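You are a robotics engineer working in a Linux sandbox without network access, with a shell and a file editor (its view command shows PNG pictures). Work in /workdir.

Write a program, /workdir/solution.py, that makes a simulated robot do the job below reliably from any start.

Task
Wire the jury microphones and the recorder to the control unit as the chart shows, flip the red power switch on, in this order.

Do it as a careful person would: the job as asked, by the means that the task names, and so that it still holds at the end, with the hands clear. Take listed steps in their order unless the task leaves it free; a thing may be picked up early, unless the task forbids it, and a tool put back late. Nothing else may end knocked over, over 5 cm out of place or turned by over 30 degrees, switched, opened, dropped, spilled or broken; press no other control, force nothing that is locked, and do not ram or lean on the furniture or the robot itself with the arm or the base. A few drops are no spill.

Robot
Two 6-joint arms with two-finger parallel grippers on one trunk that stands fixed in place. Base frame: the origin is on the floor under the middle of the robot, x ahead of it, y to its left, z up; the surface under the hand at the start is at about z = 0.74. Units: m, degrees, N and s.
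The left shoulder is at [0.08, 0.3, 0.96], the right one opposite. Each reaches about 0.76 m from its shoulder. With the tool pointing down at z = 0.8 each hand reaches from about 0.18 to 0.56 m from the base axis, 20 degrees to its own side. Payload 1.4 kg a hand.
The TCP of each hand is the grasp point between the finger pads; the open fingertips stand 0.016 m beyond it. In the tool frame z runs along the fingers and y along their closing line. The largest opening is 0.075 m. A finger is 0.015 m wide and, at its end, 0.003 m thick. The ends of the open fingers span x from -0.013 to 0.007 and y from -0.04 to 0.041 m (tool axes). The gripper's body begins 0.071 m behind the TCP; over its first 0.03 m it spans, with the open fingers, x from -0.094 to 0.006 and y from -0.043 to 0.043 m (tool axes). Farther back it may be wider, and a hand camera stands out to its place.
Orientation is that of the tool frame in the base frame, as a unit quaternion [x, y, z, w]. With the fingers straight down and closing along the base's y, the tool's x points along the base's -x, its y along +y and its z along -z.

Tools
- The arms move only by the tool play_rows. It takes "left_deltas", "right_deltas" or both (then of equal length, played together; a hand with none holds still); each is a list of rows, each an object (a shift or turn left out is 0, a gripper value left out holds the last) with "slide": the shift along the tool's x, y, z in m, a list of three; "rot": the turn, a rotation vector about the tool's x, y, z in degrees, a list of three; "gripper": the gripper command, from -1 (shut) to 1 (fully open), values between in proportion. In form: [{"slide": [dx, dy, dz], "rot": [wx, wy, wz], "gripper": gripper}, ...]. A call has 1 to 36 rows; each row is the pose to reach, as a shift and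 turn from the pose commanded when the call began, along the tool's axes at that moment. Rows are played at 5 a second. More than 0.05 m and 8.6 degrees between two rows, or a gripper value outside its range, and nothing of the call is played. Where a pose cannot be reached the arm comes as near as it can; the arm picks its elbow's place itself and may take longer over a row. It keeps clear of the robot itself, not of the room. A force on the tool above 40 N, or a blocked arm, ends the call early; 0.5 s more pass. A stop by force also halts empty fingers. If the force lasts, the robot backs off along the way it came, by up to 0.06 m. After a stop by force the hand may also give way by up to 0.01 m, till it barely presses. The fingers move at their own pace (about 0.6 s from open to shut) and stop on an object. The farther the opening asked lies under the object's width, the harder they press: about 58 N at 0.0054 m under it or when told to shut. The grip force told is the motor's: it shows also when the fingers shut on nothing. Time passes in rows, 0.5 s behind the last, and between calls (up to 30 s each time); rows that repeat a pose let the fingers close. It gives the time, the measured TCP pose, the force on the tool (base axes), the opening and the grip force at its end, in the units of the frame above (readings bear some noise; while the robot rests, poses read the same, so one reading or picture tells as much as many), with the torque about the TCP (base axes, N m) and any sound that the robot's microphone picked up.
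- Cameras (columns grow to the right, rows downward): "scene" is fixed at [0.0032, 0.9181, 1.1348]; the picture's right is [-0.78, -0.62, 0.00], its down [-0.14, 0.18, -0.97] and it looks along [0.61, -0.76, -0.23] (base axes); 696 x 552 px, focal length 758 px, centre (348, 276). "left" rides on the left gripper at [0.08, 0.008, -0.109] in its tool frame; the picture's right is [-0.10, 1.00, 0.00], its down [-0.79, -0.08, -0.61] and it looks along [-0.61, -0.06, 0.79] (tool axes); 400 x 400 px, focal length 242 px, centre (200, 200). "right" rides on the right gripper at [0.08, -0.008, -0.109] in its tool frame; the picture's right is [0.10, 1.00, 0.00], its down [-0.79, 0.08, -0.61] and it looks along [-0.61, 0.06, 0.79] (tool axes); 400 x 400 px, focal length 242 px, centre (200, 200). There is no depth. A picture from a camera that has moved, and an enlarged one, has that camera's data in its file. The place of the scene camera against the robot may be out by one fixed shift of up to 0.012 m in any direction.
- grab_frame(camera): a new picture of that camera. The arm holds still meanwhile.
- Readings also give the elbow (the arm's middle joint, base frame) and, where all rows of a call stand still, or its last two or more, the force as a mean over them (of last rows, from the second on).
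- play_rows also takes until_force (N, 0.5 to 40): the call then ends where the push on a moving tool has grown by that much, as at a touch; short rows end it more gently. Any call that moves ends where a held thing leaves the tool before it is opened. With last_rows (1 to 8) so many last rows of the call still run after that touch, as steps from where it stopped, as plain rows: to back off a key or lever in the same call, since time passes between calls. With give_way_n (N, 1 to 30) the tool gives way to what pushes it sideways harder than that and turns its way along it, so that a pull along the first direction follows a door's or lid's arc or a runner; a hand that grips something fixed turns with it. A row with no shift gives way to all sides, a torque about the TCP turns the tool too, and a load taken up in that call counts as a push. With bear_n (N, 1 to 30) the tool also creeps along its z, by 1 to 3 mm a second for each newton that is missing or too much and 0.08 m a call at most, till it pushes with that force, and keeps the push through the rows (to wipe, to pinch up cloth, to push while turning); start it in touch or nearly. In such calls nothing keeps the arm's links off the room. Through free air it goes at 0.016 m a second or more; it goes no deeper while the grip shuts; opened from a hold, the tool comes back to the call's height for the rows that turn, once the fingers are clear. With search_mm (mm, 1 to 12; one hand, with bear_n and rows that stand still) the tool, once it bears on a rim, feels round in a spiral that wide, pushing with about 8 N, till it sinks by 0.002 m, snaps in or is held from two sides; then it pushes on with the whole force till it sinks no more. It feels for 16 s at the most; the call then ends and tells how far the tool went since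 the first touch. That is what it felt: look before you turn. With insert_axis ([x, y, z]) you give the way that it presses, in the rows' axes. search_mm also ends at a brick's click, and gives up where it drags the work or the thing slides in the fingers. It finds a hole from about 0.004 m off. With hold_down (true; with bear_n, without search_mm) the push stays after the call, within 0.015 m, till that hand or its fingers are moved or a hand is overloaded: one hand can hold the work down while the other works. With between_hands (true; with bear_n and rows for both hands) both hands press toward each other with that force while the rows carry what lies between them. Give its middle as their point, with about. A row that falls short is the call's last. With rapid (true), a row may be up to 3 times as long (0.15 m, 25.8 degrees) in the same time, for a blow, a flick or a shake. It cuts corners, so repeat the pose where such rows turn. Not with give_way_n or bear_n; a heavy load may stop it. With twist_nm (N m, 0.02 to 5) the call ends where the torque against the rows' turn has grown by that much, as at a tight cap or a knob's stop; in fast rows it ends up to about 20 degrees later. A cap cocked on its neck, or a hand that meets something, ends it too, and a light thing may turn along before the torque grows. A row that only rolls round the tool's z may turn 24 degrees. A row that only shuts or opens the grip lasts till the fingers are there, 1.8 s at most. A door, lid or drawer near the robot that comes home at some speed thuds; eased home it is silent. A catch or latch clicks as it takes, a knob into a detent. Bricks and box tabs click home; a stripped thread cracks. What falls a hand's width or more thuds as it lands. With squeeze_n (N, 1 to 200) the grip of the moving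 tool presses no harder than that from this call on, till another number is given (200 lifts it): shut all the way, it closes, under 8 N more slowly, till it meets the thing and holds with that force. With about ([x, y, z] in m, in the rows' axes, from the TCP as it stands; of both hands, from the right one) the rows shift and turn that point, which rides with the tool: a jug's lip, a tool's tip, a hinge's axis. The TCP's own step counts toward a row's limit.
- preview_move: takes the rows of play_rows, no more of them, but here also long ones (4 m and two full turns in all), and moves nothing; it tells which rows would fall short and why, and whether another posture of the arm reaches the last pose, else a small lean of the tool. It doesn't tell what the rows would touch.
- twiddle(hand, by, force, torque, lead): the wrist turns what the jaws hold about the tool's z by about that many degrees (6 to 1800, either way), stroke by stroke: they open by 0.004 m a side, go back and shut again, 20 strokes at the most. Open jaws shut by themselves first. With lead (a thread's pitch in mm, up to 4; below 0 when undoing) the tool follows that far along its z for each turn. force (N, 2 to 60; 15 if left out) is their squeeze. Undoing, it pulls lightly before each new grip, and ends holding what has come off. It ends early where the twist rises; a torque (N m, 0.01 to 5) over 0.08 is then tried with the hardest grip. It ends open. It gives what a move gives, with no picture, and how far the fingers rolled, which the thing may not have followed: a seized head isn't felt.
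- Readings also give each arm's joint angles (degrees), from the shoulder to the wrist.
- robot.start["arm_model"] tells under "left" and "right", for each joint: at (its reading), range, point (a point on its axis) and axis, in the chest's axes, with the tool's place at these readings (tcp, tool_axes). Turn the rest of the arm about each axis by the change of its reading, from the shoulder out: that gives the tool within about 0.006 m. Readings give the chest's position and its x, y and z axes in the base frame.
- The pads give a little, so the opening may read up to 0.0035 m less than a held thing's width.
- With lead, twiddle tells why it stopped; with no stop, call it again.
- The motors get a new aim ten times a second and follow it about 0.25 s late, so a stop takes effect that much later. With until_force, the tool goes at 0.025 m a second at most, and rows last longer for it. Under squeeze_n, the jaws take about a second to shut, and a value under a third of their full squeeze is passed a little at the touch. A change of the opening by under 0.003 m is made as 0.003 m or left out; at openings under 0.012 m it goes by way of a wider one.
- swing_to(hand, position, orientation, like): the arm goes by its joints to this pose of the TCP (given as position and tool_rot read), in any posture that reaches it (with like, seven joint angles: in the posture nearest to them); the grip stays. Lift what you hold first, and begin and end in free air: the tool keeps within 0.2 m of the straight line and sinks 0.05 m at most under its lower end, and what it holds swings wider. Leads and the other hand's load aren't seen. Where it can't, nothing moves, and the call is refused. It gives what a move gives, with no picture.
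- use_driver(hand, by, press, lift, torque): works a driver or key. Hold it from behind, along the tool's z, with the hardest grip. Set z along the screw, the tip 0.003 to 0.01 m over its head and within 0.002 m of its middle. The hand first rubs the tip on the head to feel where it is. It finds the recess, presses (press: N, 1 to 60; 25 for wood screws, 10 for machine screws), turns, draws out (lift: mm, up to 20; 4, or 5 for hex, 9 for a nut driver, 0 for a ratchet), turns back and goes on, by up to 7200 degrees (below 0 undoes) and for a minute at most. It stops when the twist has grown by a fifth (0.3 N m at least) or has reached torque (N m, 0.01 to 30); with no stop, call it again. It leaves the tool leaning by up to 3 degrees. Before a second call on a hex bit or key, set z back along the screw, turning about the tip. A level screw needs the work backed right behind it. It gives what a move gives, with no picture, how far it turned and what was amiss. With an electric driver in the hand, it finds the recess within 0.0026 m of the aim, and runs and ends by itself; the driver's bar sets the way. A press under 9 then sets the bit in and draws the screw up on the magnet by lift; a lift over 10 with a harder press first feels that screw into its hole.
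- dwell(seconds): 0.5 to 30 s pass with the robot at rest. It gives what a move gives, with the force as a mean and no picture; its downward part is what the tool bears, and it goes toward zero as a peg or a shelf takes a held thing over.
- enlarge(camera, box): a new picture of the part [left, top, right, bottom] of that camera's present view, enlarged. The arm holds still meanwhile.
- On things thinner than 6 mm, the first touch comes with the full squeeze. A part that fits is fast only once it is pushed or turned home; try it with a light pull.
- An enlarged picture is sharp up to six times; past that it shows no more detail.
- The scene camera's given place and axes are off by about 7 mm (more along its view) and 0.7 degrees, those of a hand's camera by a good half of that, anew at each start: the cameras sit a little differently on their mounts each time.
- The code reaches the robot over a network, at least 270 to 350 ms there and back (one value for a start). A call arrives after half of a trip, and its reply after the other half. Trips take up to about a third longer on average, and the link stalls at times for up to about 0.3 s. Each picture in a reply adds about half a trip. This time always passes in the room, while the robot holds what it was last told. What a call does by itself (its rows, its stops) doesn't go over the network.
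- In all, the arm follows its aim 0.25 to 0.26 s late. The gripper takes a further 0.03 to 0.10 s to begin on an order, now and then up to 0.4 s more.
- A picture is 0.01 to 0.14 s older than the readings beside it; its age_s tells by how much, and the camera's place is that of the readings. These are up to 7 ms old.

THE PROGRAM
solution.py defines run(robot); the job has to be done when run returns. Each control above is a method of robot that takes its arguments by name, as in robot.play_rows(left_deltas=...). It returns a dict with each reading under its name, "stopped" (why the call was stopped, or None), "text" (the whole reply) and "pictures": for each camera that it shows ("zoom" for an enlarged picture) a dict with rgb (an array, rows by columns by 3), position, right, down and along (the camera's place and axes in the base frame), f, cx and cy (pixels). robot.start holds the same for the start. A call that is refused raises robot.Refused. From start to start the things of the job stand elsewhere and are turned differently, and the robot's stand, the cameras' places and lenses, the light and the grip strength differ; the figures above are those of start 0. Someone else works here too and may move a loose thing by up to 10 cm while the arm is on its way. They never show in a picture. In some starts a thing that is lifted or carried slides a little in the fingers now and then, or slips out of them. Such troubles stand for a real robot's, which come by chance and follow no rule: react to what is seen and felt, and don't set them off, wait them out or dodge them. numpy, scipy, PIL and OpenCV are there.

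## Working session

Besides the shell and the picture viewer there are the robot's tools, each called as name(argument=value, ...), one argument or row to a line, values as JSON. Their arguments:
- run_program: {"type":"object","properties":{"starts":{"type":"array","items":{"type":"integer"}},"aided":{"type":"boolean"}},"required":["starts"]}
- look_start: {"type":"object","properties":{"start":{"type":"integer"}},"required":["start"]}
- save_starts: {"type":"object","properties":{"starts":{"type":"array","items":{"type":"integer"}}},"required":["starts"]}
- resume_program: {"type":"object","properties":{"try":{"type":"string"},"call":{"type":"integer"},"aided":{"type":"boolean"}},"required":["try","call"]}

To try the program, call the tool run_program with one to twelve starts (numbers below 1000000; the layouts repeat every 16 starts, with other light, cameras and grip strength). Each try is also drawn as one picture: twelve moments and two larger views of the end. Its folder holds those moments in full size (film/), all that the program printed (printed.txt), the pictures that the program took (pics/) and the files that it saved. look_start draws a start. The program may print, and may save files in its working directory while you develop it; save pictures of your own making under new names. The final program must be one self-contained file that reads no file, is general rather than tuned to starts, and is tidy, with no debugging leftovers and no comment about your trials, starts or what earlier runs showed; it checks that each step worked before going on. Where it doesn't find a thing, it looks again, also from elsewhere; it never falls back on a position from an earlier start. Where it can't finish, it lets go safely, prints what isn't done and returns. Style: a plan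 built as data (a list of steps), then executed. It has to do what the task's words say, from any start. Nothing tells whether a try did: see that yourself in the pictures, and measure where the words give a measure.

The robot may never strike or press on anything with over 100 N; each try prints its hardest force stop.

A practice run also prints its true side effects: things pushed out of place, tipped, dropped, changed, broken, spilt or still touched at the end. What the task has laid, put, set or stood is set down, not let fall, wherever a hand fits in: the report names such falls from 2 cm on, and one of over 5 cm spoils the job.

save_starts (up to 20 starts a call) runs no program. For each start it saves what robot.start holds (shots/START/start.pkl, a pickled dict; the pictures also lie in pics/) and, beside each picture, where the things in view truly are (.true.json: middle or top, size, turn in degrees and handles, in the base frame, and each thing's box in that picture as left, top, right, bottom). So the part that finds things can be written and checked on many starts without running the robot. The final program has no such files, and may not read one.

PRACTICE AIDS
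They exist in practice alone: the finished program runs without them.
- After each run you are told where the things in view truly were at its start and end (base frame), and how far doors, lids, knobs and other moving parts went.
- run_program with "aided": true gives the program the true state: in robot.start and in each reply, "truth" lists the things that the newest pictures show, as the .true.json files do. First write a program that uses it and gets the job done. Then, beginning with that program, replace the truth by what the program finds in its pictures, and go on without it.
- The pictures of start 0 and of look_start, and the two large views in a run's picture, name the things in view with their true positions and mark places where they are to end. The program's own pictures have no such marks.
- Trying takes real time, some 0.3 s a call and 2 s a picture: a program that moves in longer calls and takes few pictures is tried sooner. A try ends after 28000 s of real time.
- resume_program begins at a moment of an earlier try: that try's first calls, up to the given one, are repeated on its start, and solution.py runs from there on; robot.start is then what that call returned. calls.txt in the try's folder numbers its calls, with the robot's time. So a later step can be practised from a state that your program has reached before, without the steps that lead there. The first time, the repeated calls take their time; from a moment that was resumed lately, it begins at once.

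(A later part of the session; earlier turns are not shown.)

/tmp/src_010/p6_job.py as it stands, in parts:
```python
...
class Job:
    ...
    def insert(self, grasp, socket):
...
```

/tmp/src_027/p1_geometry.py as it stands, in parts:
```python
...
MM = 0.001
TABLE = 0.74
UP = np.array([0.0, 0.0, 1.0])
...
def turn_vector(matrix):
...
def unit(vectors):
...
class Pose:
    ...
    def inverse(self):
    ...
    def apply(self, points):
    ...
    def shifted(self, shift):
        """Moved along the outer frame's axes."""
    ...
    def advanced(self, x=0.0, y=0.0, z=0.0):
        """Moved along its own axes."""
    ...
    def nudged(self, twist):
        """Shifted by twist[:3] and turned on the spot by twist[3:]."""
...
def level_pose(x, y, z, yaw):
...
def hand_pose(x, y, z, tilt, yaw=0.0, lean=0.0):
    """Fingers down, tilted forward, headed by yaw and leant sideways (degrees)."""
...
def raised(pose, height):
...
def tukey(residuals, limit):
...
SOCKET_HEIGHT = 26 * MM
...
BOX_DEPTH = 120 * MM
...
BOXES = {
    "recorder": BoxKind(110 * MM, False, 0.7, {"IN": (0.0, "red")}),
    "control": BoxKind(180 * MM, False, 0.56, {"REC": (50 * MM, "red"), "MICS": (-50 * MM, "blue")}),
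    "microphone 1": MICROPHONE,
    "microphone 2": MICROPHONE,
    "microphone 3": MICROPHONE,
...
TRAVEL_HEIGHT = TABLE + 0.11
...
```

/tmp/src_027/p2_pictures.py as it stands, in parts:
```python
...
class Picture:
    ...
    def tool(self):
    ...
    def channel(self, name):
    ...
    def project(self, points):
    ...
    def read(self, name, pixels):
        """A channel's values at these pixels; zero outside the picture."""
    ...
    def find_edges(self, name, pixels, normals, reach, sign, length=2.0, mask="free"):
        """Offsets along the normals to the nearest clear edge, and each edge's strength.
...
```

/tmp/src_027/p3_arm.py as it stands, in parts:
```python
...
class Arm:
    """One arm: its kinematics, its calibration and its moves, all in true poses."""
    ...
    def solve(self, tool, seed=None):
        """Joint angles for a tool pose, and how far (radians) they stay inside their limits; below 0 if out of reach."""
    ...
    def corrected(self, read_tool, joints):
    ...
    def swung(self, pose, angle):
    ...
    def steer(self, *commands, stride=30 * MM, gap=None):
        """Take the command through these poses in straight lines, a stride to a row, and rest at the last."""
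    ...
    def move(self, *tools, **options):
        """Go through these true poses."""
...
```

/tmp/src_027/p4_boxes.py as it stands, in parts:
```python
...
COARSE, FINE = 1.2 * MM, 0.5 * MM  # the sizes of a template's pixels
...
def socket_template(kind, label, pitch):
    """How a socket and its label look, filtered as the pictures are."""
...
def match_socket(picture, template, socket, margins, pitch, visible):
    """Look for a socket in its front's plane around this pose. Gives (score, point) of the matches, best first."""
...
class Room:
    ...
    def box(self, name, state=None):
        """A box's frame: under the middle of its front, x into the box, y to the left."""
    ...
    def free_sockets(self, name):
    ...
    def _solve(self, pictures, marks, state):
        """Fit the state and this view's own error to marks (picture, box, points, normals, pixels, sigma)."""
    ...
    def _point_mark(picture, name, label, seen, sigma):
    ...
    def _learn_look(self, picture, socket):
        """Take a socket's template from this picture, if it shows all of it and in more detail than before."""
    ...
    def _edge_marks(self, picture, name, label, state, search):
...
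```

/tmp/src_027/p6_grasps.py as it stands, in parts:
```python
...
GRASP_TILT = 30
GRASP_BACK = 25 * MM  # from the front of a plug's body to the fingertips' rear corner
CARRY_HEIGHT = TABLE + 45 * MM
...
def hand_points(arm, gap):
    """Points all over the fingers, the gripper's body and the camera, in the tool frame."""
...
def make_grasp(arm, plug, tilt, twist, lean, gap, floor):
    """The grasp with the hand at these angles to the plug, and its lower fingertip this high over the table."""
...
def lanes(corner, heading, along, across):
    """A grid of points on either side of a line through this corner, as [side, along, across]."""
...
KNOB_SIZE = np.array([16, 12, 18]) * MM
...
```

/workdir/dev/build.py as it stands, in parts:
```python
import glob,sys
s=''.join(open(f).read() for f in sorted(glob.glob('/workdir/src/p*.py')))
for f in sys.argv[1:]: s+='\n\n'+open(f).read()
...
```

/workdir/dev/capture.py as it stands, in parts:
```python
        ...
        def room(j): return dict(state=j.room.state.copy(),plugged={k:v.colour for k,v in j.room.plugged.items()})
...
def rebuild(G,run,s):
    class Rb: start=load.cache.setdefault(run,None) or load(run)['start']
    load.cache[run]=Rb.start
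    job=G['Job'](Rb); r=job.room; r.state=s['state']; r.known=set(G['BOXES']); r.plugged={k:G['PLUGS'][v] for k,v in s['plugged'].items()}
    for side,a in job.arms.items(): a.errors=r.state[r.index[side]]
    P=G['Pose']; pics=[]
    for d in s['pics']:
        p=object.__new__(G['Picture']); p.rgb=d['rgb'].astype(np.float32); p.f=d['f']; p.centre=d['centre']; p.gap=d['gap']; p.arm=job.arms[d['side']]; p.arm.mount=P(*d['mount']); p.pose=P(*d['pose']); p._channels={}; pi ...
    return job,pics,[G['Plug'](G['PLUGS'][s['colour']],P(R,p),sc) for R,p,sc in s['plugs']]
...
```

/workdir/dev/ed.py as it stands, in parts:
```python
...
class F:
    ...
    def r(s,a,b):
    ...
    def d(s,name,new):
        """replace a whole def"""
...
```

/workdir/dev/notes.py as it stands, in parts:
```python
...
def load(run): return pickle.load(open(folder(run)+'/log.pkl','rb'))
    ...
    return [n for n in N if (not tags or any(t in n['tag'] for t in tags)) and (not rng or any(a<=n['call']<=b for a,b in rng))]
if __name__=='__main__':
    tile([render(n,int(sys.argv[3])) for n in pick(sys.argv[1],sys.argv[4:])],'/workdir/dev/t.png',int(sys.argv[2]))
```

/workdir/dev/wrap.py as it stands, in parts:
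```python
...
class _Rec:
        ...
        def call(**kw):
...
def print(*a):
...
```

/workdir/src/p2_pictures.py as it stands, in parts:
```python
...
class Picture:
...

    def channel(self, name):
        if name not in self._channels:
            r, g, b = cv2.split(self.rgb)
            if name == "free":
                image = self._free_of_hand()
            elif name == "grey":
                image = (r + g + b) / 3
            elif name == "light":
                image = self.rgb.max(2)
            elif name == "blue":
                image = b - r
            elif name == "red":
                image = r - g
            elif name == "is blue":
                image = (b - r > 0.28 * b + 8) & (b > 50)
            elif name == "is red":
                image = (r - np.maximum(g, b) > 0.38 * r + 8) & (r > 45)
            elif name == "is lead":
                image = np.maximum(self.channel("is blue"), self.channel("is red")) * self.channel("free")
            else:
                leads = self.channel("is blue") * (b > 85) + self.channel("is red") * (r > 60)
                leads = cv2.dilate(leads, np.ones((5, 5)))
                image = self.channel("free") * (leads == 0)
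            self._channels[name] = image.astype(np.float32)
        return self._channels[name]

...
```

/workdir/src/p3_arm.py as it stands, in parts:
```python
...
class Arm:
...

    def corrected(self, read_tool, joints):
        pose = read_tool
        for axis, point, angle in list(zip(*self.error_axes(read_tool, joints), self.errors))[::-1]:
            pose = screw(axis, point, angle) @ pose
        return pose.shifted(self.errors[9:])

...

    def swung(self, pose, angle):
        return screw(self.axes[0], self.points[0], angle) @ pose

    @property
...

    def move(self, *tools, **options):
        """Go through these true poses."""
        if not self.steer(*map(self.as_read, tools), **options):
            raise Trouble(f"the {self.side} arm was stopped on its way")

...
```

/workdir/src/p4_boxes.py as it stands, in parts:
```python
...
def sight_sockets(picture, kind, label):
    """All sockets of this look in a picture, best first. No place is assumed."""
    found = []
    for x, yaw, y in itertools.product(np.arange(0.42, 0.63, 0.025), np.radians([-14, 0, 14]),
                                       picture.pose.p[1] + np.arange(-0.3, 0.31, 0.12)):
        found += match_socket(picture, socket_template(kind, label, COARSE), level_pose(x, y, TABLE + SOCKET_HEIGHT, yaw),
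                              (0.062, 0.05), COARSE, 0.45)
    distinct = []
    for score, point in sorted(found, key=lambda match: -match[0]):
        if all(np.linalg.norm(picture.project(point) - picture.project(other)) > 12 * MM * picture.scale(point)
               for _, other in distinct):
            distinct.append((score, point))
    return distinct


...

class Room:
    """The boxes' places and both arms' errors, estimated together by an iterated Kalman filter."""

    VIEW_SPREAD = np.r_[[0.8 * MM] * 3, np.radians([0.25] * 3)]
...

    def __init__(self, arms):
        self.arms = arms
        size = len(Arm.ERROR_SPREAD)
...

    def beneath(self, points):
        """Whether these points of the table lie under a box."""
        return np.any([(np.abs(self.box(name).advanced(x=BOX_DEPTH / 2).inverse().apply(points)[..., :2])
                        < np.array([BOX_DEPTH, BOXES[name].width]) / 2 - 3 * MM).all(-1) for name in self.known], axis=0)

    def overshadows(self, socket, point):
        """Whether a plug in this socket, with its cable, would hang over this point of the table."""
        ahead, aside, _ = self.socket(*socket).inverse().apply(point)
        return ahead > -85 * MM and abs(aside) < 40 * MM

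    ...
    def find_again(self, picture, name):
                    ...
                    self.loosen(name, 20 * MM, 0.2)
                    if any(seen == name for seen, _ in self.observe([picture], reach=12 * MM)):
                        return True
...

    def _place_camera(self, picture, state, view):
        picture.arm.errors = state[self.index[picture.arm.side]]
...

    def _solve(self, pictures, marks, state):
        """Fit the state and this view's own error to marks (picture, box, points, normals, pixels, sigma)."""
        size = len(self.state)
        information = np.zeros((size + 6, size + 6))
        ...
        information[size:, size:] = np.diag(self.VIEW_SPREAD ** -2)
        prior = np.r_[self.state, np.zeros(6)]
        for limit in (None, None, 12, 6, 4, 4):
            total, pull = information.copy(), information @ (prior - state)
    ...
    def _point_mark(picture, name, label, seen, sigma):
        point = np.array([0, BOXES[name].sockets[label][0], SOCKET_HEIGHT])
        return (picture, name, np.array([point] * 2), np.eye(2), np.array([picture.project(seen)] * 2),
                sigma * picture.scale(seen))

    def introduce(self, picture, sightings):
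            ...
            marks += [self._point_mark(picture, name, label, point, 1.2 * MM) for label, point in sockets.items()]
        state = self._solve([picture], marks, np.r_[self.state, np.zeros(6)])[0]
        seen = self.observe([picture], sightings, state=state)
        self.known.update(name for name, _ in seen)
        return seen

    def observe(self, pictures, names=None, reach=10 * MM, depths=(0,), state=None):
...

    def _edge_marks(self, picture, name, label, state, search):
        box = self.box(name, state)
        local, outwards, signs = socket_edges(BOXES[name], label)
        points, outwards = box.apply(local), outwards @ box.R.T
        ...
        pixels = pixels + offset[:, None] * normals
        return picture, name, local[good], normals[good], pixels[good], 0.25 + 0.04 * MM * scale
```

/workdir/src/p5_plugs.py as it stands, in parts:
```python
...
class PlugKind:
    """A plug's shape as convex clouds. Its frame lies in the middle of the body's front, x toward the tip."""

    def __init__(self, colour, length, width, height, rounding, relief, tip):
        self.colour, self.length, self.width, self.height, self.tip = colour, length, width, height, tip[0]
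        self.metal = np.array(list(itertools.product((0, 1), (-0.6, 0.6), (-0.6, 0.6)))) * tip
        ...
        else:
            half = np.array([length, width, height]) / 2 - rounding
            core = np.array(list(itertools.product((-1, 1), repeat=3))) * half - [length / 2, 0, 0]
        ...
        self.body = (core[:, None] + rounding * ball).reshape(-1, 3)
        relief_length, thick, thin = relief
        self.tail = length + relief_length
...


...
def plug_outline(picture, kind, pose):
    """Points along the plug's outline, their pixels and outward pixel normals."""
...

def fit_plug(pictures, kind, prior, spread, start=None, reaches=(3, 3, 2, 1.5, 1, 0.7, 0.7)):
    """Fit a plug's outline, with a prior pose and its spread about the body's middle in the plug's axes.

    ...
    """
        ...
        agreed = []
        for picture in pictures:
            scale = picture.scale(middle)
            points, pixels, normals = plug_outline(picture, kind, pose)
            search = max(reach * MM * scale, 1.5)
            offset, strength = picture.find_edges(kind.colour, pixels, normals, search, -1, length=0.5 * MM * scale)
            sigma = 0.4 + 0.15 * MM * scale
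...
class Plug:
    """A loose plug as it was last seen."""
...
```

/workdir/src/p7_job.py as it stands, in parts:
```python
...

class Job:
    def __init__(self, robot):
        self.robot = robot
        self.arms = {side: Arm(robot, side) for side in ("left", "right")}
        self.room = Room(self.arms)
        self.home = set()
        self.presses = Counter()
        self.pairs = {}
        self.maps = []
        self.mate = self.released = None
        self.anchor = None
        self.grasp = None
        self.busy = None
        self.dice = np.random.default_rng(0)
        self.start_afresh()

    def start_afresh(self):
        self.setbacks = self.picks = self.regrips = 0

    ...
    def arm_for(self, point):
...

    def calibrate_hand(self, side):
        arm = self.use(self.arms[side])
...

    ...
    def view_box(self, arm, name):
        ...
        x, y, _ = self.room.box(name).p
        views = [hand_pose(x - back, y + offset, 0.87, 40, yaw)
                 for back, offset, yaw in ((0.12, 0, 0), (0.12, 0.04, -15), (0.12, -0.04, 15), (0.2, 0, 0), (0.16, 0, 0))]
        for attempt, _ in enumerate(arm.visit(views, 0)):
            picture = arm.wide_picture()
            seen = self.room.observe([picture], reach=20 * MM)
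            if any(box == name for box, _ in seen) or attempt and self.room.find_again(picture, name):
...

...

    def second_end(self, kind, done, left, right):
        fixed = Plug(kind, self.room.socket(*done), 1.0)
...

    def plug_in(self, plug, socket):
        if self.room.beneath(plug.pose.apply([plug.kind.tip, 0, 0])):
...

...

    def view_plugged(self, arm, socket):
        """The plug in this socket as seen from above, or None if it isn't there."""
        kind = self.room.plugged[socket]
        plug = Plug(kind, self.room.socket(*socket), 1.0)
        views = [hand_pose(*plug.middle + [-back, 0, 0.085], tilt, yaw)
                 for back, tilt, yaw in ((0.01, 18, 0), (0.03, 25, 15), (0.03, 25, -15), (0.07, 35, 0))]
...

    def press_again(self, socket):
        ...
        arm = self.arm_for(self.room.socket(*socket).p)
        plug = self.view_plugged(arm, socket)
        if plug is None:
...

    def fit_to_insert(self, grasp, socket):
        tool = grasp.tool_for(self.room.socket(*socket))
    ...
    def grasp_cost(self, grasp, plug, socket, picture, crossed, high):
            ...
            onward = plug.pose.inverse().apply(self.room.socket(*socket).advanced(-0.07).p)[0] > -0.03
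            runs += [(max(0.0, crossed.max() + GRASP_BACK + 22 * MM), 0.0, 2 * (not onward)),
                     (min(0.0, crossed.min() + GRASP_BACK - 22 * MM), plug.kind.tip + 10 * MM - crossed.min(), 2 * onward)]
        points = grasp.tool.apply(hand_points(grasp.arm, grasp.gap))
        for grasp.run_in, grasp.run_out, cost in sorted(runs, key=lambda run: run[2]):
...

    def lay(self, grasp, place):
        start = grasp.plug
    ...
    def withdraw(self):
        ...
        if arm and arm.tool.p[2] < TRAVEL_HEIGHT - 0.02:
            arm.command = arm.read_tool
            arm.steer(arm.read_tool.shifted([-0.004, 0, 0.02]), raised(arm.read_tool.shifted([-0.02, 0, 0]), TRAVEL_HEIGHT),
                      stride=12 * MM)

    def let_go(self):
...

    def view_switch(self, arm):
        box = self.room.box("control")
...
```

View /workdir/dev/t.png

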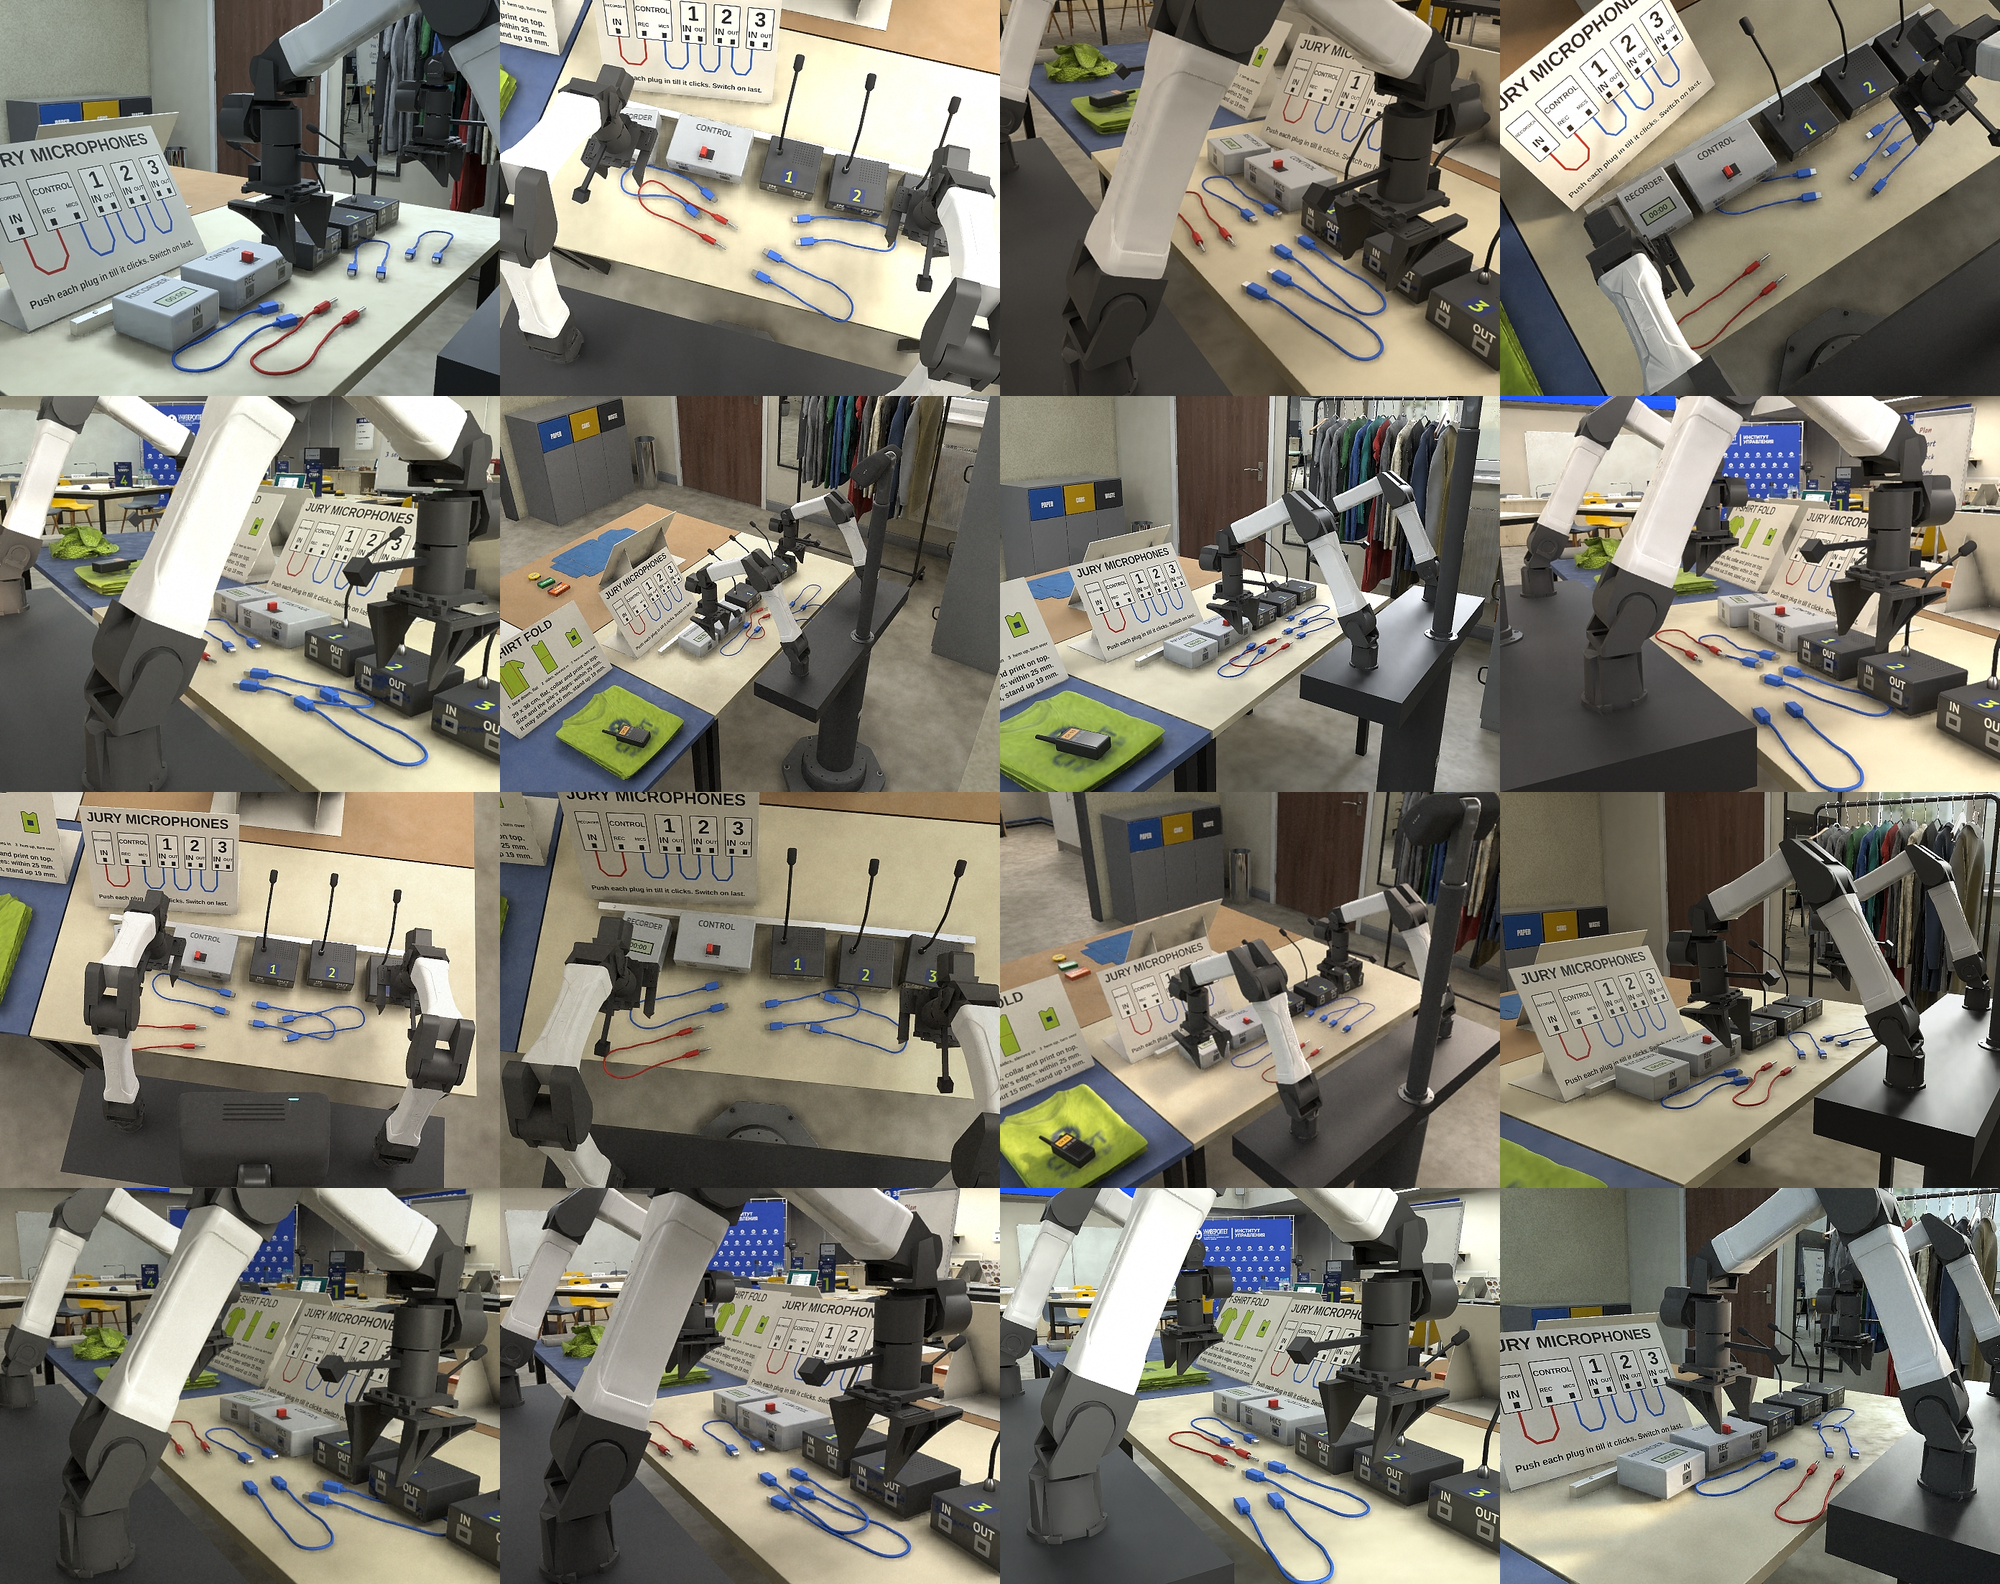

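```bash
cd /workdir && cat dev/ed.py dev/build.py && cat > dev/same.py <<'E'
"""Replays a logged run through the present source and compares each call."""
import sys,glob,io,contextlib; sys.path.insert(0,'/workdir/dev')
from notes import load
import numpy as np
def flat(x):
    if isinstance(x,dict): return [v for k in sorted(x) for v in flat(x[k])]
    if isinstance(x,(list,tuple)): return [v for y in x for v in flat(y)]
    return [x] if not isinstance(x,str) else []
class Stop(BaseException): pass
run=sys.argv[1]; D=load(run); G={'__name__':'sol'}
exec(compile(''.join(open(f).read() for f in sorted(glob.glob('/workdir/src/p*.py'))),'SRC','exec'),G)
class R:
    start=D['start']; n=0; worst=0
    class Refused(Exception): pass
    def __getattr__(s,name):
        def f(**kw):
            nm,k,out=D['log'][R.n]; R.n+=1
            a,b=flat(kw),flat(k)
            if nm!=name or len(a)!=len(b) or np.abs(np.subtract(a,b)).max()>0.02: raise Stop('differs at %d %s %s'%(R.n,nm,name))
            R.worst=max(R.worst,np.abs(np.subtract(a,b)).max()); return out
        return f
o=io.StringIO()
try:
    with contextlib.redirect_stdout(o): G['run'](R())
    print(run,'same',R.n,len(D['log']),'worst %.2g'%R.worst)
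except Stop as e: print(run,e,o.getvalue()[-200:])
E
nproc; export OMP_NUM_THREADS=1 OPENBLAS_NUM_THREADS=1; time (for s in 68 75 84 99; do python dev/same.py 27:$s & done; wait); awk 'length>120 {print FILENAME": "FNR": "$0}' src/*.py
```

```text
import re
class F:
    def __init__(s,n):
        import glob; s.p=glob.glob('/workdir/src/p%d_*.py'%n)[0]; s.s=open(s.p).read()
    def r(s,a,b):
        assert s.s.count(a)==1,(s.s.count(a),a); s.s=s.s.replace(a,b); open(s.p,'w').write(s.s); return s
    def d(s,name,new):
        """replace a whole def"""
        m=list(re.finditer(r'^( *)def %s\('%name,s.s,re.M)); assert len(m)==1,(name,len(m)); m=m[0]; ind=len(m.group(1))
        e=re.compile(r'^ {0,%d}[^ \n]'%ind,re.M).search(s.s,s.s.index('\n',m.end())+1); end=e.start() if e else len(s.s)
        old=s.s[m.start():end]; tail=old[len(old.rstrip('\n')):]
        s.s=s.s[:m.start()]+(new.strip('\n')+tail if new else '')+s.s[end:]; open(s.p,'w').write(s.s); return s
import glob,sys
s=''.join(open(f).read() for f in sorted(glob.glob('/workdir/src/p*.py')))
for f in sys.argv[1:]: s+='\n\n'+open(f).read()
compile(s,'s','exec'); open('/workdir/solution.py','w').write(s); print(len(s.splitlines()),'lines')
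2
27:75 same 667 667 worst 0
27:99 same 668 668 worst 0
27:68 same 480 480 worst 0
27:84 same 522 522 worst 0
src/p3_arm.py: 33:         return Pose(Rotation.from_quat(reply[self.side + "_tool_rot"]).as_matrix(), np.array(reply[self.side + "_position"]))
src/p3_arm.py: 57:         """Joint angles for a tool pose, and how far (radians) they stay inside their limits; below 0 if out of reach."""
src/p3_arm.py: 71:         """The axes about which the true hand is turned from the read one: the joints, and the mount at the fingertips."""
src/p3_arm.py: 107:         return all(margin > np.radians(3) + np.abs(self.errors[3:6]).max() and joints[self.ELBOW] > 1.2 * self.LEAST_BEND
src/p4_boxes.py: 75:         found += match_socket(picture, socket_template(kind, label, COARSE), level_pose(x, y, TABLE + SOCKET_HEIGHT, yaw),
src/p4_boxes.py: 166:                         < np.array([BOX_DEPTH, BOXES[name].width]) / 2 - 3 * MM).all(-1) for name in self.known], axis=0)
src/p4_boxes.py: 174:         sockets = [(name, label) for name, kind in BOXES.items() for label, (_, takes) in kind.sockets.items() if takes == colour]
src/p4_boxes.py: 179:         fronts = np.vstack([self.box(name).apply(np.linspace(-0.5, 0.5, 5)[:, None] * [0, BOXES[name].width, 0]) for name in BOXES])
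src/p4_boxes.py: 295:                     picture, self.looks[name, label][1], socket.advanced(depth), (reach, min(reach, 16 * MM)), FINE, 0.28)]
src/p5_plugs.py: 33:     "blue": PlugKind("blue", 30 * MM, 17 * MM, 14 * MM, 1.8 * MM, np.array([11, 4.75, 3]) * MM, np.array([12, 12, 8.4]) * MM),
src/p5_plugs.py: 34:     "red": PlugKind("red", 30 * MM, 13.5 * MM, 13.5 * MM, 0.3 * MM, np.array([11, 4.75, 3]) * MM, np.array([29, 6.2, 6.2]) * MM),
src/p5_plugs.py: 112:     fits = [fit_plug([picture], kind, prior, spread, start=prior.shifted(lift * MM * upward)) for lift in (0, 3, -3, 6, -6)]
src/p5_plugs.py: 206:             if radius < 3.8 * MM or not allowed(middle) or any(np.linalg.norm(middle - spot) < 7 * MM for spot in tried):
src/p5_plugs.py: 243:     """Follow a plug's cable by a beam search. For each stride, gives the length and the paths with their costs, best first."""
src/p6_grasps.py: 46:         points = np.vstack([plug_pose.apply(self.kind.body), tool.apply(hand_points(self.arm, self.kind.width + 10 * MM))])
src/p6_grasps.py: 100:     """Places to pinch a plug's cable, as (cost, point, heading toward the plug): in the clear, beyond what crosses it."""
src/p6_grasps.py: 123:     return [hand_pose(*frame.apply([lead + ahead, 0, 0.09]), tilt, heading) for ahead, tilt in ((0.03, 0), (0.01, 10), (-0.02, 20))]
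src/p6_grasps.py: 177:         """Press harder and harder, going along with the box if it slides, until the plug clicks or the force is spent."""
src/p6_grasps.py: 226:             beside = lanes(middle - UP * KNOB_SIZE[2] / 2, box.R[:, 0], np.arange(-6, 3) * MM, np.arange(16, 29, 0.5) * MM)
src/p7_job.py: 80:                  for back, offset, yaw in ((0.12, 0, 0), (0.12, 0.04, -15), (0.12, -0.04, 15), (0.2, 0, 0), (0.16, 0, 0))]
src/p7_job.py: 173:                 near, far = sorted((left, right), key=lambda socket: abs(self.room.socket(*socket).p[1] - short.anchor[1]))
src/p7_job.py: 287:         """The handiest grasp that keeps clear of the boxes and, with a picture, of other leads; None if there is none."""
src/p7_job.py: 324:                      (min(0.0, crossed.min() + GRASP_BACK - 22 * MM), plug.kind.tip + 10 * MM - crossed.min(), 2 * onward)]
src/p7_job.py: 447:         ends = [raised(level_pose(min(pose.p[0], line), *pose.p[1:], pose.yaw), CARRY_HEIGHT) for pose in (lifted, target)]
src/p7_job.py: 451:         """Measure the held plug and its socket. Gives the socket's pose as this view has it, or None if it is hidden."""
src/p7_job.py: 465:         """Bring the plug before its socket, by way of a place beside it if the fingers hide it. Gives the socket's pose."""
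src/p7_job.py: 478:         """The poses in which a held plug can be laid down; first those in the clear, to which its cable bends gently."""
src/p7_job.py: 480:         ground = lanes(np.zeros(3), [1, 0], np.arange(-kind.tail, kind.tip + 8 * MM, 3 * MM), np.arange(1.5, 23, 3) * MM)
src/p7_job.py: 502:         grasps = [make_grasp(arm, plug, GRASP_TILT, 0, 0, plug.kind.width + 14 * MM, 1.5 * MM) for arm in self.arms.values()]
src/p7_job.py: 534:             arm.steer(arm.read_tool.shifted([-0.004, 0, 0.02]), raised(arm.read_tool.shifted([-0.02, 0, 0]), TRAVEL_HEIGHT),
src/p7_job.py: 560:             empty = [socket for socket in sockets if not self.view_plugged(self.arm_for(self.room.socket(*socket).p), socket)]
real	1m28.220s
user	2m47.626s
sys	0m0.755s
```

```bash
cd /workdir && cat > /tmp/tidy.py <<'E'
import sys; sys.path.insert(0,'/workdir/dev')
from ed import F
import re

# ---- pictures
p=F(2); p.s=p.s.replace('_channels','channels'); open(p.p,'w').write(p.s)
p.r('''    def channel(self, name):
''','''    def channel(self, name):
        """An image derived from the picture. "free" is what the hand doesn't hide, "bare" what no lead hides either."""
''')

# ---- arm
a=F(3)
a.r('''        return Pose(Rotation.from_quat(reply[self.side + "_tool_rot"]).as_matrix(), np.array(reply[self.side + "_position"]))
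''','''        orientation = Rotation.from_quat(reply[self.side + "_tool_rot"])
        return Pose(orientation.as_matrix(), np.array(reply[self.side + "_position"]))
''')
a.r('"""Joint angles for a tool pose, and how far (radians) they stay inside their limits; below 0 if out of reach."""',
    '"""Joint angles for a tool pose, and their margin to the limits in radians; below 0 if out of reach."""')
a.r('"""The axes about which the true hand is turned from the read one: the joints, and the mount at the fingertips."""',
    '"""The axes about which the true hand is turned from the read one: the joints, and three at the fingertips."""')
a.r('''        return all(margin > np.radians(3) + np.abs(self.errors[3:6]).max() and joints[self.ELBOW] > 1.2 * self.LEAST_BEND
                   for joints, margin in solutions)
''','''        spare = np.radians(3) + np.abs(self.errors[3:6]).max()
        return all(margin > spare and joints[self.ELBOW] > 1.2 * self.LEAST_BEND for joints, margin in solutions)
''')
a.r('''    def move(self, *tools, **options):
        """Go through these true poses."""
        if not self.steer(*map(self.as_read, tools), **options):
''','''    def move(self, *tools, stride=30 * MM, gap=None):
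        """Go through these true poses."""
        if not self.steer(*map(self.as_read, tools), stride=stride, gap=gap):
''')
a.r('''    def corrected(self, read_tool, joints):
''','''    def corrected(self, read_tool, joints):
        """Where the tool truly is at these readings, going by the errors known so far."""
''')
a.r('''    def swung(self, pose, angle):
''','''    def swung(self, pose, angle):
        """A pose turned about the upright shoulder joint."""
''')

# ---- boxes
b=F(4)
b.r('''    found = []
    for x, yaw, y in itertools''','''    found, template = [], socket_template(kind, label, COARSE)
    for x, yaw, y in itertools''')
b.r('''        found += match_socket(picture, socket_template(kind, label, COARSE), level_pose(x, y, TABLE + SOCKET_HEIGHT, yaw),
                              (0.062, 0.05), COARSE, 0.45)
''','''        socket = level_pose(x, y, TABLE + SOCKET_HEIGHT, yaw)
        found += match_socket(picture, template, socket, (0.062, 0.05), COARSE, 0.45)
''')
b.d('beneath','''
    def beneath(self, points):
        """Whether these points of the table lie under a box."""
        under = []
        for name in self.known:
            local = self.box(name).advanced(x=BOX_DEPTH / 2).inverse().apply(points)[..., :2]
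            under.append((np.abs(local) < np.array([BOX_DEPTH, BOXES[name].width]) / 2 - 3 * MM).all(-1))
        return np.any(under, axis=0)
''')
b.r('''        sockets = [(name, label) for name, kind in BOXES.items() for label, (_, takes) in kind.sockets.items() if takes == colour]
''','''        sockets = [(name, label) for name, kind in BOXES.items()
                   for label, (_, takes) in kind.sockets.items() if takes == colour]
''')
b.r('''        fronts = np.vstack([self.box(name).apply(np.linspace(-0.5, 0.5, 5)[:, None] * [0, BOXES[name].width, 0]) for name in BOXES])
''','''        shares = np.linspace(-0.5, 0.5, 5)[:, None]
        fronts = np.vstack([self.box(name).apply(shares * [0, kind.width, 0]) for name, kind in BOXES.items()])
''')
b.r('self.observe([picture], reach=12 * MM)','self.observe(picture, reach=12 * MM)')
b.d('_place_camera','''
    def _place_camera(self, picture, state):
        """Set a picture's pose from a state that ends with this view's own error."""
        picture.arm.errors = state[self.index[picture.arm.side]]
        picture.pose = (picture.arm.corrected(picture.read_tool, picture.joints) @ picture.arm.mount).nudged(state[-6:])

    def _prior(self):
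        return np.r_[self.state, np.zeros(6)]
''')
b.r('''    def _solve(self, pictures, marks, state):
        """Fit the state and this view's own error to marks (picture, box, points, normals, pixels, sigma)."""
''','''    def _solve(self, picture, marks, state):
        """Fit the state and this view's own error to marks."""
''')
b.r('''        prior = np.r_[self.state, np.zeros(6)]
''','''        prior = self._prior()
''')
b.r('''            for picture in pictures:
                self._place_camera(picture, state, state[size:])
            misfits = []
            for picture, name, points, normals, pixels, sigma in marks:
''','''            self._place_camera(picture, state)
            misfits = []
            for name, points, normals, pixels, sigma in marks:
''')
b.r('''        for picture in pictures:
            self._place_camera(picture, state, state[size:])
        surprise =''','''        self._place_camera(picture, state)
        surprise =''')
b.r('''        return (picture, name, np.array([point] * 2), np.eye(2), np.array([picture.project(seen)] * 2),
                sigma * picture.scale(seen))
''','''        pixel = picture.project(seen)
        return Marks(name, np.array([point] * 2), np.eye(2), np.array([pixel] * 2), sigma * picture.scale(seen))
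''')
b.r('''        state = self._solve([picture], marks, np.r_[self.state, np.zeros(6)])[0]
        seen = self.observe([picture], sightings, state=state)
        self.known.update(name for name, _ in seen)
        return seen
''','''        seen = self.observe(picture, sightings, state=self._solve(picture, marks, self._prior())[0])
        self.known.update(name for name, _ in seen)
''')
b.d('observe','''
    def observe(self, picture, names=None, reach=10 * MM, depths=(0,), state=None):
        """Measure the free sockets that a picture shows. Gives the sockets that were seen."""
        state = self._prior() if state is None else state
        self._place_camera(picture, state)
        matches = {(name, label): self._match(picture, name, label, state, reach, depths)
                   for name in sorted(self.known if names is None else names) for label in self.free_sockets(name)}
        matches = {socket: match for socket, match in matches.items() if match}
        if not matches:
            self._place_camera(picture, self._prior())
            return set()
        centres, edges = [self._point_mark(picture, *socket, point, 0.6 * MM) for socket, (_, point) in matches.items()], []
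        for search in (1.6 * MM, 1.0 * MM, 0.7 * MM):
            state = self._solve(picture, edges + centres, state)[0]
            edges = [self._edge_marks(picture, *socket, state, search) for socket in matches]
        state, covariance, misfits, surprise = self._solve(picture, edges + centres, state)

        seen, clear = set(), []
        for (socket, (score, _)), marks, misfit in zip(matches.items(), edges, misfits):
            normals = marks.normals[np.abs(misfit) < 2.5]
            framed = len(normals) >= 10 and (np.abs(normals) > 0.7).sum(0).min() >= 3
            if framed or score > 0.75 and len(normals) >= 6 or score > 0.87 and len(normals) >= 3:
                seen.add(socket)
            if len(normals) >= 18:
                clear.append(socket)
        if not (seen and surprise < 80):
            self._place_camera(picture, self._prior())
            return set()
        self.state, self.covariance = state[:-6], covariance
        for socket in clear:
            self._learn_look(picture, socket)
        return seen

    def _match(self, picture, name, label, state, reach, depths):
        """The score and the point of a socket's best match near where it should be, or None."""
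        socket = self.socket(name, label, state)
        pixel, facing = picture.project(socket.p), unit(socket.p - picture.pose.p) @ socket.R[:, 0]
        if facing < 0.45 or (pixel < 0).any() or (pixel > picture.rgb.shape[1::-1]).any():
            return None
        template, margins = self.looks[name, label][1], (reach, min(reach, 16 * MM))
        matches = [match for depth in depths
                   for match in match_socket(picture, template, socket.advanced(depth), margins, FINE, 0.28)]
        return max(matches, key=lambda match: match[0], default=None)
''')
b.r('''        centres, edges = [self._point_mark(picture, *socket, point, 0.6 * MM) for socket, (_, point) in matches.items()], []
''','''        centres = [self._point_mark(picture, *socket, point, 0.6 * MM) for socket, (_, point) in matches.items()]
        edges = []
''')
b.r('''        return picture, name, local[good], normals[good], pixels[good], 0.25 + 0.04 * MM * scale''',
    '''        return Marks(name, local[good], normals[good], pixels[good], 0.25 + 0.04 * MM * scale)''')
b.r('''class Room:
''','''# Points in a box's frame, and the pixels at which they were seen, known to sigma along their normals.
Marks = namedtuple("Marks", "box points normals pixels sigma")


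class Room:
''')
b.r('''    def _edge_marks(self, picture, name, label, state, search):
''','''    def _edge_marks(self, picture, name, label, state, search):
        """Find a socket's printed edges within this distance of where the state has them."""
''')

# ---- plugs
g=F(5)
g.r('''    "blue": PlugKind("blue", 30 * MM, 17 * MM, 14 * MM, 1.8 * MM, np.array([11, 4.75, 3]) * MM, np.array([12, 12, 8.4]) * MM),
    "red": PlugKind("red", 30 * MM, 13.5 * MM, 13.5 * MM, 0.3 * MM, np.array([11, 4.75, 3]) * MM, np.array([29, 6.2, 6.2]) * MM),
''','''    "blue": PlugKind("blue", size=np.array([30, 17, 14]) * MM, rounding=1.8 * MM, tip=np.array([12, 12, 8.4]) * MM),
    "red": PlugKind("red", size=np.array([30, 13.5, 13.5]) * MM, rounding=0.3 * MM, tip=np.array([29, 6.2, 6.2]) * MM),
''')
g.r('''    def __init__(self, colour, length, width, height, rounding, relief, tip):
''','''    RELIEF = np.array([11, 4.75, 3]) * MM  # the strain relief's length and its two radii

    def __init__(self, colour, size, rounding, tip):
        length, width, height = size
''')
g.r('half = np.array([length, width, height]) / 2 - rounding','half = size / 2 - rounding')
g.r('relief_length, thick, thin = relief','relief_length, thick, thin = self.RELIEF')
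g.d('fit_plug','''
def fit_plug(picture, kind, prior, spread, start=None, reaches=(3, 3, 2, 1.5, 1, 0.7, 0.7)):
    """Fit a plug's outline, with a prior pose and its spread about the body's middle in the plug's axes.

    Gives the pose and the share of the visible outline that agrees with it.
    """
    pose = start or prior
    axes = np.kron(np.eye(2), prior.R)
    information = axes @ np.diag(np.asarray(spread) ** -2.0) @ axes.T
    for reach in reaches:
        middle = pose.apply(kind.middle)
        scale = picture.scale(middle)
        points, pixels, normals = plug_outline(picture, kind, pose)
        search = max(reach * MM * scale, 1.5)
        offset, strength = picture.find_edges(kind.colour, pixels, normals, search, -1, length=0.5 * MM * scale)
        sigma = 0.4 + 0.15 * MM * scale
        visible = picture.read("free", pixels + 3 * normals) > 0.99
        found = pixels + offset[:, None] * normals
        inside, outside = (picture.read(kind.colour, found + way * (1.5 + sigma) * normals) for way in (-1, 1))
        usable = visible & (outside < 0.6 * inside)
        weight = usable * np.clip(strength / 6 - 0.5, 0, 1) * tukey(offset, 1.1 * search) / sigma ** 2
        slopes = picture.slopes(points, normals)
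        slopes = np.hstack([slopes, np.cross(points - middle, slopes)])
        pull = information @ np.r_[prior.apply(kind.middle) - middle, turn_vector(prior.R @ pose.R.T)]
        step = np.linalg.solve(information + slopes.T @ (weight[:, None] * slopes), pull + slopes.T @ (weight * offset))
        pose = Pose(pose.R, middle).nudged(step).advanced(*-kind.middle)
    agreed = ((weight > 0) & (np.abs(offset) < 2 * sigma))[visible]
    return pose, agreed.sum() / max(len(agreed), 20)
''')
g.r('''    fits = [fit_plug([picture], kind, prior, spread, start=prior.shifted(lift * MM * upward)) for lift in (0, 3, -3, 6, -6)]
''','''    starts = [prior.shifted(lift * MM * upward) for lift in (0, 3, -3, 6, -6)]
    fits = [fit_plug(picture, kind, prior, spread, start) for start in starts]
''')
g.s=g.s.replace('fit_plug([picture]','fit_plug(picture'); open(g.p,'w').write(g.s)
g.r('''            if radius < 3.8 * MM or not allowed(middle) or any(np.linalg.norm(middle - spot) < 7 * MM for spot in tried):
''','''            tried_before = any(np.linalg.norm(middle - spot) < 7 * MM for spot in tried)
            if radius < 3.8 * MM or tried_before or not allowed(middle):
''')
g.r('''    """Follow a plug's cable by a beam search. For each stride, gives the length and the paths with their costs, best first."""
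''','''    """Follow a plug's cable by a beam search. Each stride gives the length, the paths (best first) and their costs."""
''')

# ---- grasps
s=F(6)
s.r('''        points = np.vstack([plug_pose.apply(self.kind.body), tool.apply(hand_points(self.arm, self.kind.width + 10 * MM))])
''','''        hand = tool.apply(hand_points(self.arm, self.kind.width + 10 * MM))
        points = np.vstack([plug_pose.apply(self.kind.body), hand])
''')
s.r('''    """Places to pinch a plug's cable, as (cost, point, heading toward the plug): in the clear, beyond what crosses it."""
''','''    """Places to pinch a plug's cable, as (cost, point, heading toward the plug); cheapest beyond what crosses it."""
''')
s.r('''    return [hand_pose(*frame.apply([lead + ahead, 0, 0.09]), tilt, heading) for ahead, tilt in ((0.03, 0), (0.01, 10), (-0.02, 20))]
''','''    return [hand_pose(*frame.apply([lead + ahead, 0, 0.09]), tilt, heading)
            for ahead, tilt in ((0.03, 0), (0.01, 10), (-0.02, 20))]
''')
s.r('"""Press harder and harder, going along with the box if it slides, until the plug clicks or the force is spent."""',
    '"""Press ever harder, going along with the box if it slides, until the plug clicks or the force is spent."""')
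s.r('''            beside = lanes(middle - UP * KNOB_SIZE[2] / 2, box.R[:, 0], np.arange(-6, 3) * MM, np.arange(16, 29, 0.5) * MM)
''','''            foot = middle - UP * KNOB_SIZE[2] / 2
            beside = lanes(foot, box.R[:, 0], np.arange(-6, 3) * MM, np.arange(16, 29, 0.5) * MM)
''')

# ---- job
j=F(7)
j.s=j.s.replace('observe([picture]','observe(picture').replace('fit_plug([picture]','fit_plug(picture'); open(j.p,'w').write(j.s)
j.r('''        views = [hand_pose(x - back, y + offset, 0.87, 40, yaw)
                 for back, offset, yaw in ((0.12, 0, 0), (0.12, 0.04, -15), (0.12, -0.04, 15), (0.2, 0, 0), (0.16, 0, 0))]
''','''        stands = (0.12, 0, 0), (0.12, 0.04, -15), (0.12, -0.04, 15), (0.2, 0, 0), (0.16, 0, 0)
        views = [hand_pose(x - back, y + offset, 0.87, 40, yaw) for back, offset, yaw in stands]
''')
j.r('''                near, far = sorted((left, right), key=lambda socket: abs(self.room.socket(*socket).p[1] - short.anchor[1]))
''','''                near, far = sorted((left, right), key=lambda end: abs(self.room.socket(*end).p[1] - short.anchor[1]))
''')
j.r('"""The handiest grasp that keeps clear of the boxes and, with a picture, of other leads; None if there is none."""',
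    '"""The handiest grasp that keeps clear of the boxes and, with a picture, of other leads; or None."""')
j.r('''            runs += [(max(0.0, crossed.max() + GRASP_BACK + 22 * MM), 0.0, 2 * (not onward)),
                     (min(0.0, crossed.min() + GRASP_BACK - 22 * MM), plug.kind.tip + 10 * MM - crossed.min(), 2 * onward)]
''','''            run_out = plug.kind.tip + 10 * MM - crossed.min()
            runs += [(max(0.0, crossed.max() + GRASP_BACK + 22 * MM), 0.0, 2 * (not onward)),
                     (min(0.0, crossed.min() + GRASP_BACK - 22 * MM), run_out, 2 * onward)]
''')
j.r('''        ends = [raised(level_pose(min(pose.p[0], line), *pose.p[1:], pose.yaw), CARRY_HEIGHT) for pose in (lifted, target)]
''','''        ends = [raised(level_pose(min(pose.p[0], line), *pose.p[1:], pose.yaw), CARRY_HEIGHT)
                for pose in (lifted, target)]
''')
j.r('"""Measure the held plug and its socket. Gives the socket\'s pose as this view has it, or None if it is hidden."""',
    '"""Measure the held plug and its socket. Gives the socket\'s pose as this view has it; None if it is hidden."""')
j.r('"""Bring the plug before its socket, by way of a place beside it if the fingers hide it. Gives the socket\'s pose."""',
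    '"""Bring the plug before its socket, from the side if the fingers hide it. Gives the socket\'s pose."""')
j.r('"""The poses in which a held plug can be laid down; first those in the clear, to which its cable bends gently."""',
    '"""The poses in which a held plug can be laid down; first those in the clear that bend its cable gently."""')
j.r('''        ground = lanes(np.zeros(3), [1, 0], np.arange(-kind.tail, kind.tip + 8 * MM, 3 * MM), np.arange(1.5, 23, 3) * MM)
''','''        along = np.arange(-kind.tail, kind.tip + 8 * MM, 3 * MM)
        ground = lanes(np.zeros(3), [1, 0], along, np.arange(1.5, 23, 3) * MM)
''')
j.r('''        grasps = [make_grasp(arm, plug, GRASP_TILT, 0, 0, plug.kind.width + 14 * MM, 1.5 * MM) for arm in self.arms.values()]
''','''        gap = plug.kind.width + 14 * MM
        grasps = [make_grasp(arm, plug, GRASP_TILT, 0, 0, gap, 1.5 * MM) for arm in self.arms.values()]
''')
j.r('''            arm.command = arm.read_tool
            arm.steer(arm.read_tool.shifted([-0.004, 0, 0.02]), raised(arm.read_tool.shifted([-0.02, 0, 0]), TRAVEL_HEIGHT),
                      stride=12 * MM)
''','''            tool = arm.command = arm.read_tool
            clear = raised(tool.shifted([-0.02, 0, 0]), TRAVEL_HEIGHT)
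            arm.steer(tool.shifted([-0.004, 0, 0.02]), clear, stride=12 * MM)
''')
j.r('''            empty = [socket for socket in sockets if not self.view_plugged(self.arm_for(self.room.socket(*socket).p), socket)]
''','''            empty = [socket for socket in sockets if not self.view_plugged(socket)]
''')
j.r('''    def view_plugged(self, arm, socket):
        """The plug in this socket as seen from above, or None if it isn't there."""
        kind = self.room.plugged[socket]
        plug = Plug(kind, self.room.socket(*socket), 1.0)
''','''    def view_plugged(self, socket):
        """The plug in this socket as seen from above, or None if it isn't there."""
        kind = self.room.plugged[socket]
        plug = Plug(kind, self.room.socket(*socket), 1.0)
        arm = self.arm_for(plug.pose.p)
''')
j.r('plug = self.view_plugged(arm, socket)','plug = self.view_plugged(socket)')
j.r('''class Job:
    def __init__(self, robot):
        self.robot = robot
        self.arms = {side: Arm(robot, side) for side in ("left", "right")}
        self.room = Room(self.arms)
        self.home = set()
        self.presses = Counter()
        self.pairs = {}
        self.maps = []
        self.mate = self.released = None
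        self.anchor = None
        self.grasp = None
        self.busy = None
''','''class Job:
    """The actions that the plan is made of, and what they have learnt so far."""

    def __init__(self, robot):
        self.robot = robot
        self.arms = {side: Arm(robot, side) for side in ("left", "right")}
        self.room = Room(self.arms)
        self.home = set()  # the sockets whose plugs are fully in
        self.presses = Counter()  # how often each socket's plug has been pressed
        self.pairs = {}  # for each kind of plug, the leads as last paired
        self.maps = []  # the latest pictures of the whole table
        self.mate = None  # the other plug of the lead in work
        self.released = None  # the plug last let go of
        self.anchor = None  # where the cable in work is pinned, if it is
        self.grasp = None  # how a plug is held now
        self.busy = None  # the arm that is over the table
''')
for name,doc in (('calibrate_hand(self, side)',"Find where this hand's camera truly sits."),
                 ('second_end(self, kind, done, left, right)',"The loose plug of the lead that is seated in one socket, and the socket that it is for."),
                 ('plug_in(self, plug, socket)',"Take a loose plug and push it into its socket, or else lay it where that can be done."),
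                 ('fit_to_insert(self, grasp, socket)',"Whether a plug held so can be pushed into this socket, with the hand clear of everything."),
                 ('lay(self, grasp, place)',"Carry the held plug to a place on the table and let go of it there."),
                 ('view_switch(self, arm)',"The knob's pose, and whether it stands at ON.")):
    j.r('    def %s:\n'%name,'    def %s:\n        """%s"""\n'%(name,doc))
E
python /tmp/tidy.py && awk 'length>120 {print FILENAME": "FNR": "$0}' src/*.py; export OMP_NUM_THREADS=1 OPENBLAS_NUM_THREADS=1; (for s in 68 75 84 99; do python dev/same.py 27:$s & done; wait)
```

```text
27:68 same 480 480 worst 0
27:75 same 667 667 worst 0
27:99 same 668 668 worst 0
27:84 same 522 522 worst 0
```

```bash
cd /workdir && cat > /tmp/hook.py <<'E'
import sys,glob,pickle,cv2,numpy as np,os
out=[]
for f in sorted(glob.glob('/workdir/runs/02[2-7]_start*/log.pkl')):
    N=pickle.load(open(f,'rb'))['notes']
    for i,n in enumerate(N):
        if not n['tag'].startswith('held'): continue
        at_socket=any(m['tag'].startswith('obs') and m['call']-n['call']<=1 for m in N[i+1:i+2])
        im=(n['rgb'] if n['rgb'].ndim==3 else cv2.imdecode(n['rgb'],1)).astype(np.float32); r,g,b=cv2.split(im)
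        blue=(b-r>0.28*b+8)&(b>50); red=(r-np.maximum(g,b)>0.38*r+8)&(r>45)
        m=np.zeros(r.shape,np.uint8); cv2.fillConvexPoly(m,cv2.convexHull(np.round(n['pts']).astype(np.int32)),1)
        s=min(blue[m>0].mean(),red[m>0].mean())
        if s>0.015 or (at_socket and float(n['tag'][5:])<0.7): print(f.split('/')[-2],n['call'],n['tag'],at_socket,'%.3f'%s)
E
ls runs | grep -c '^02[2-7]'; python /tmp/hook.py
```

```text
29
023_start35 369 held 0.64 True 0.000
024_start43 384 held 0.92 False 0.254
024_start60 155 held 0.68 True 0.000
025_start36 156 held 0.67 True 0.000
025_start36 312 held 0.66 True 0.000
026_start33 357 held 0.85 False 0.227
026_start33 413 held 0.87 False 0.016
026_start37 60 held 0.69 True 0.001
026_start37 62 held 0.69 True 0.000
026_start83 742 held 0.68 True 0.000
027_start68 153 held 0.56 True 0.000
027_start75 450 held 0.97 False 0.024
027_start75 462 held 0.48 True 0.087
027_start75 465 held 0.62 True 0.009
027_start75 502 held 0.64 True 0.021
027_start75 542 held 0.60 True 0.004
027_start84 209 held 0.63 True 0.000
```

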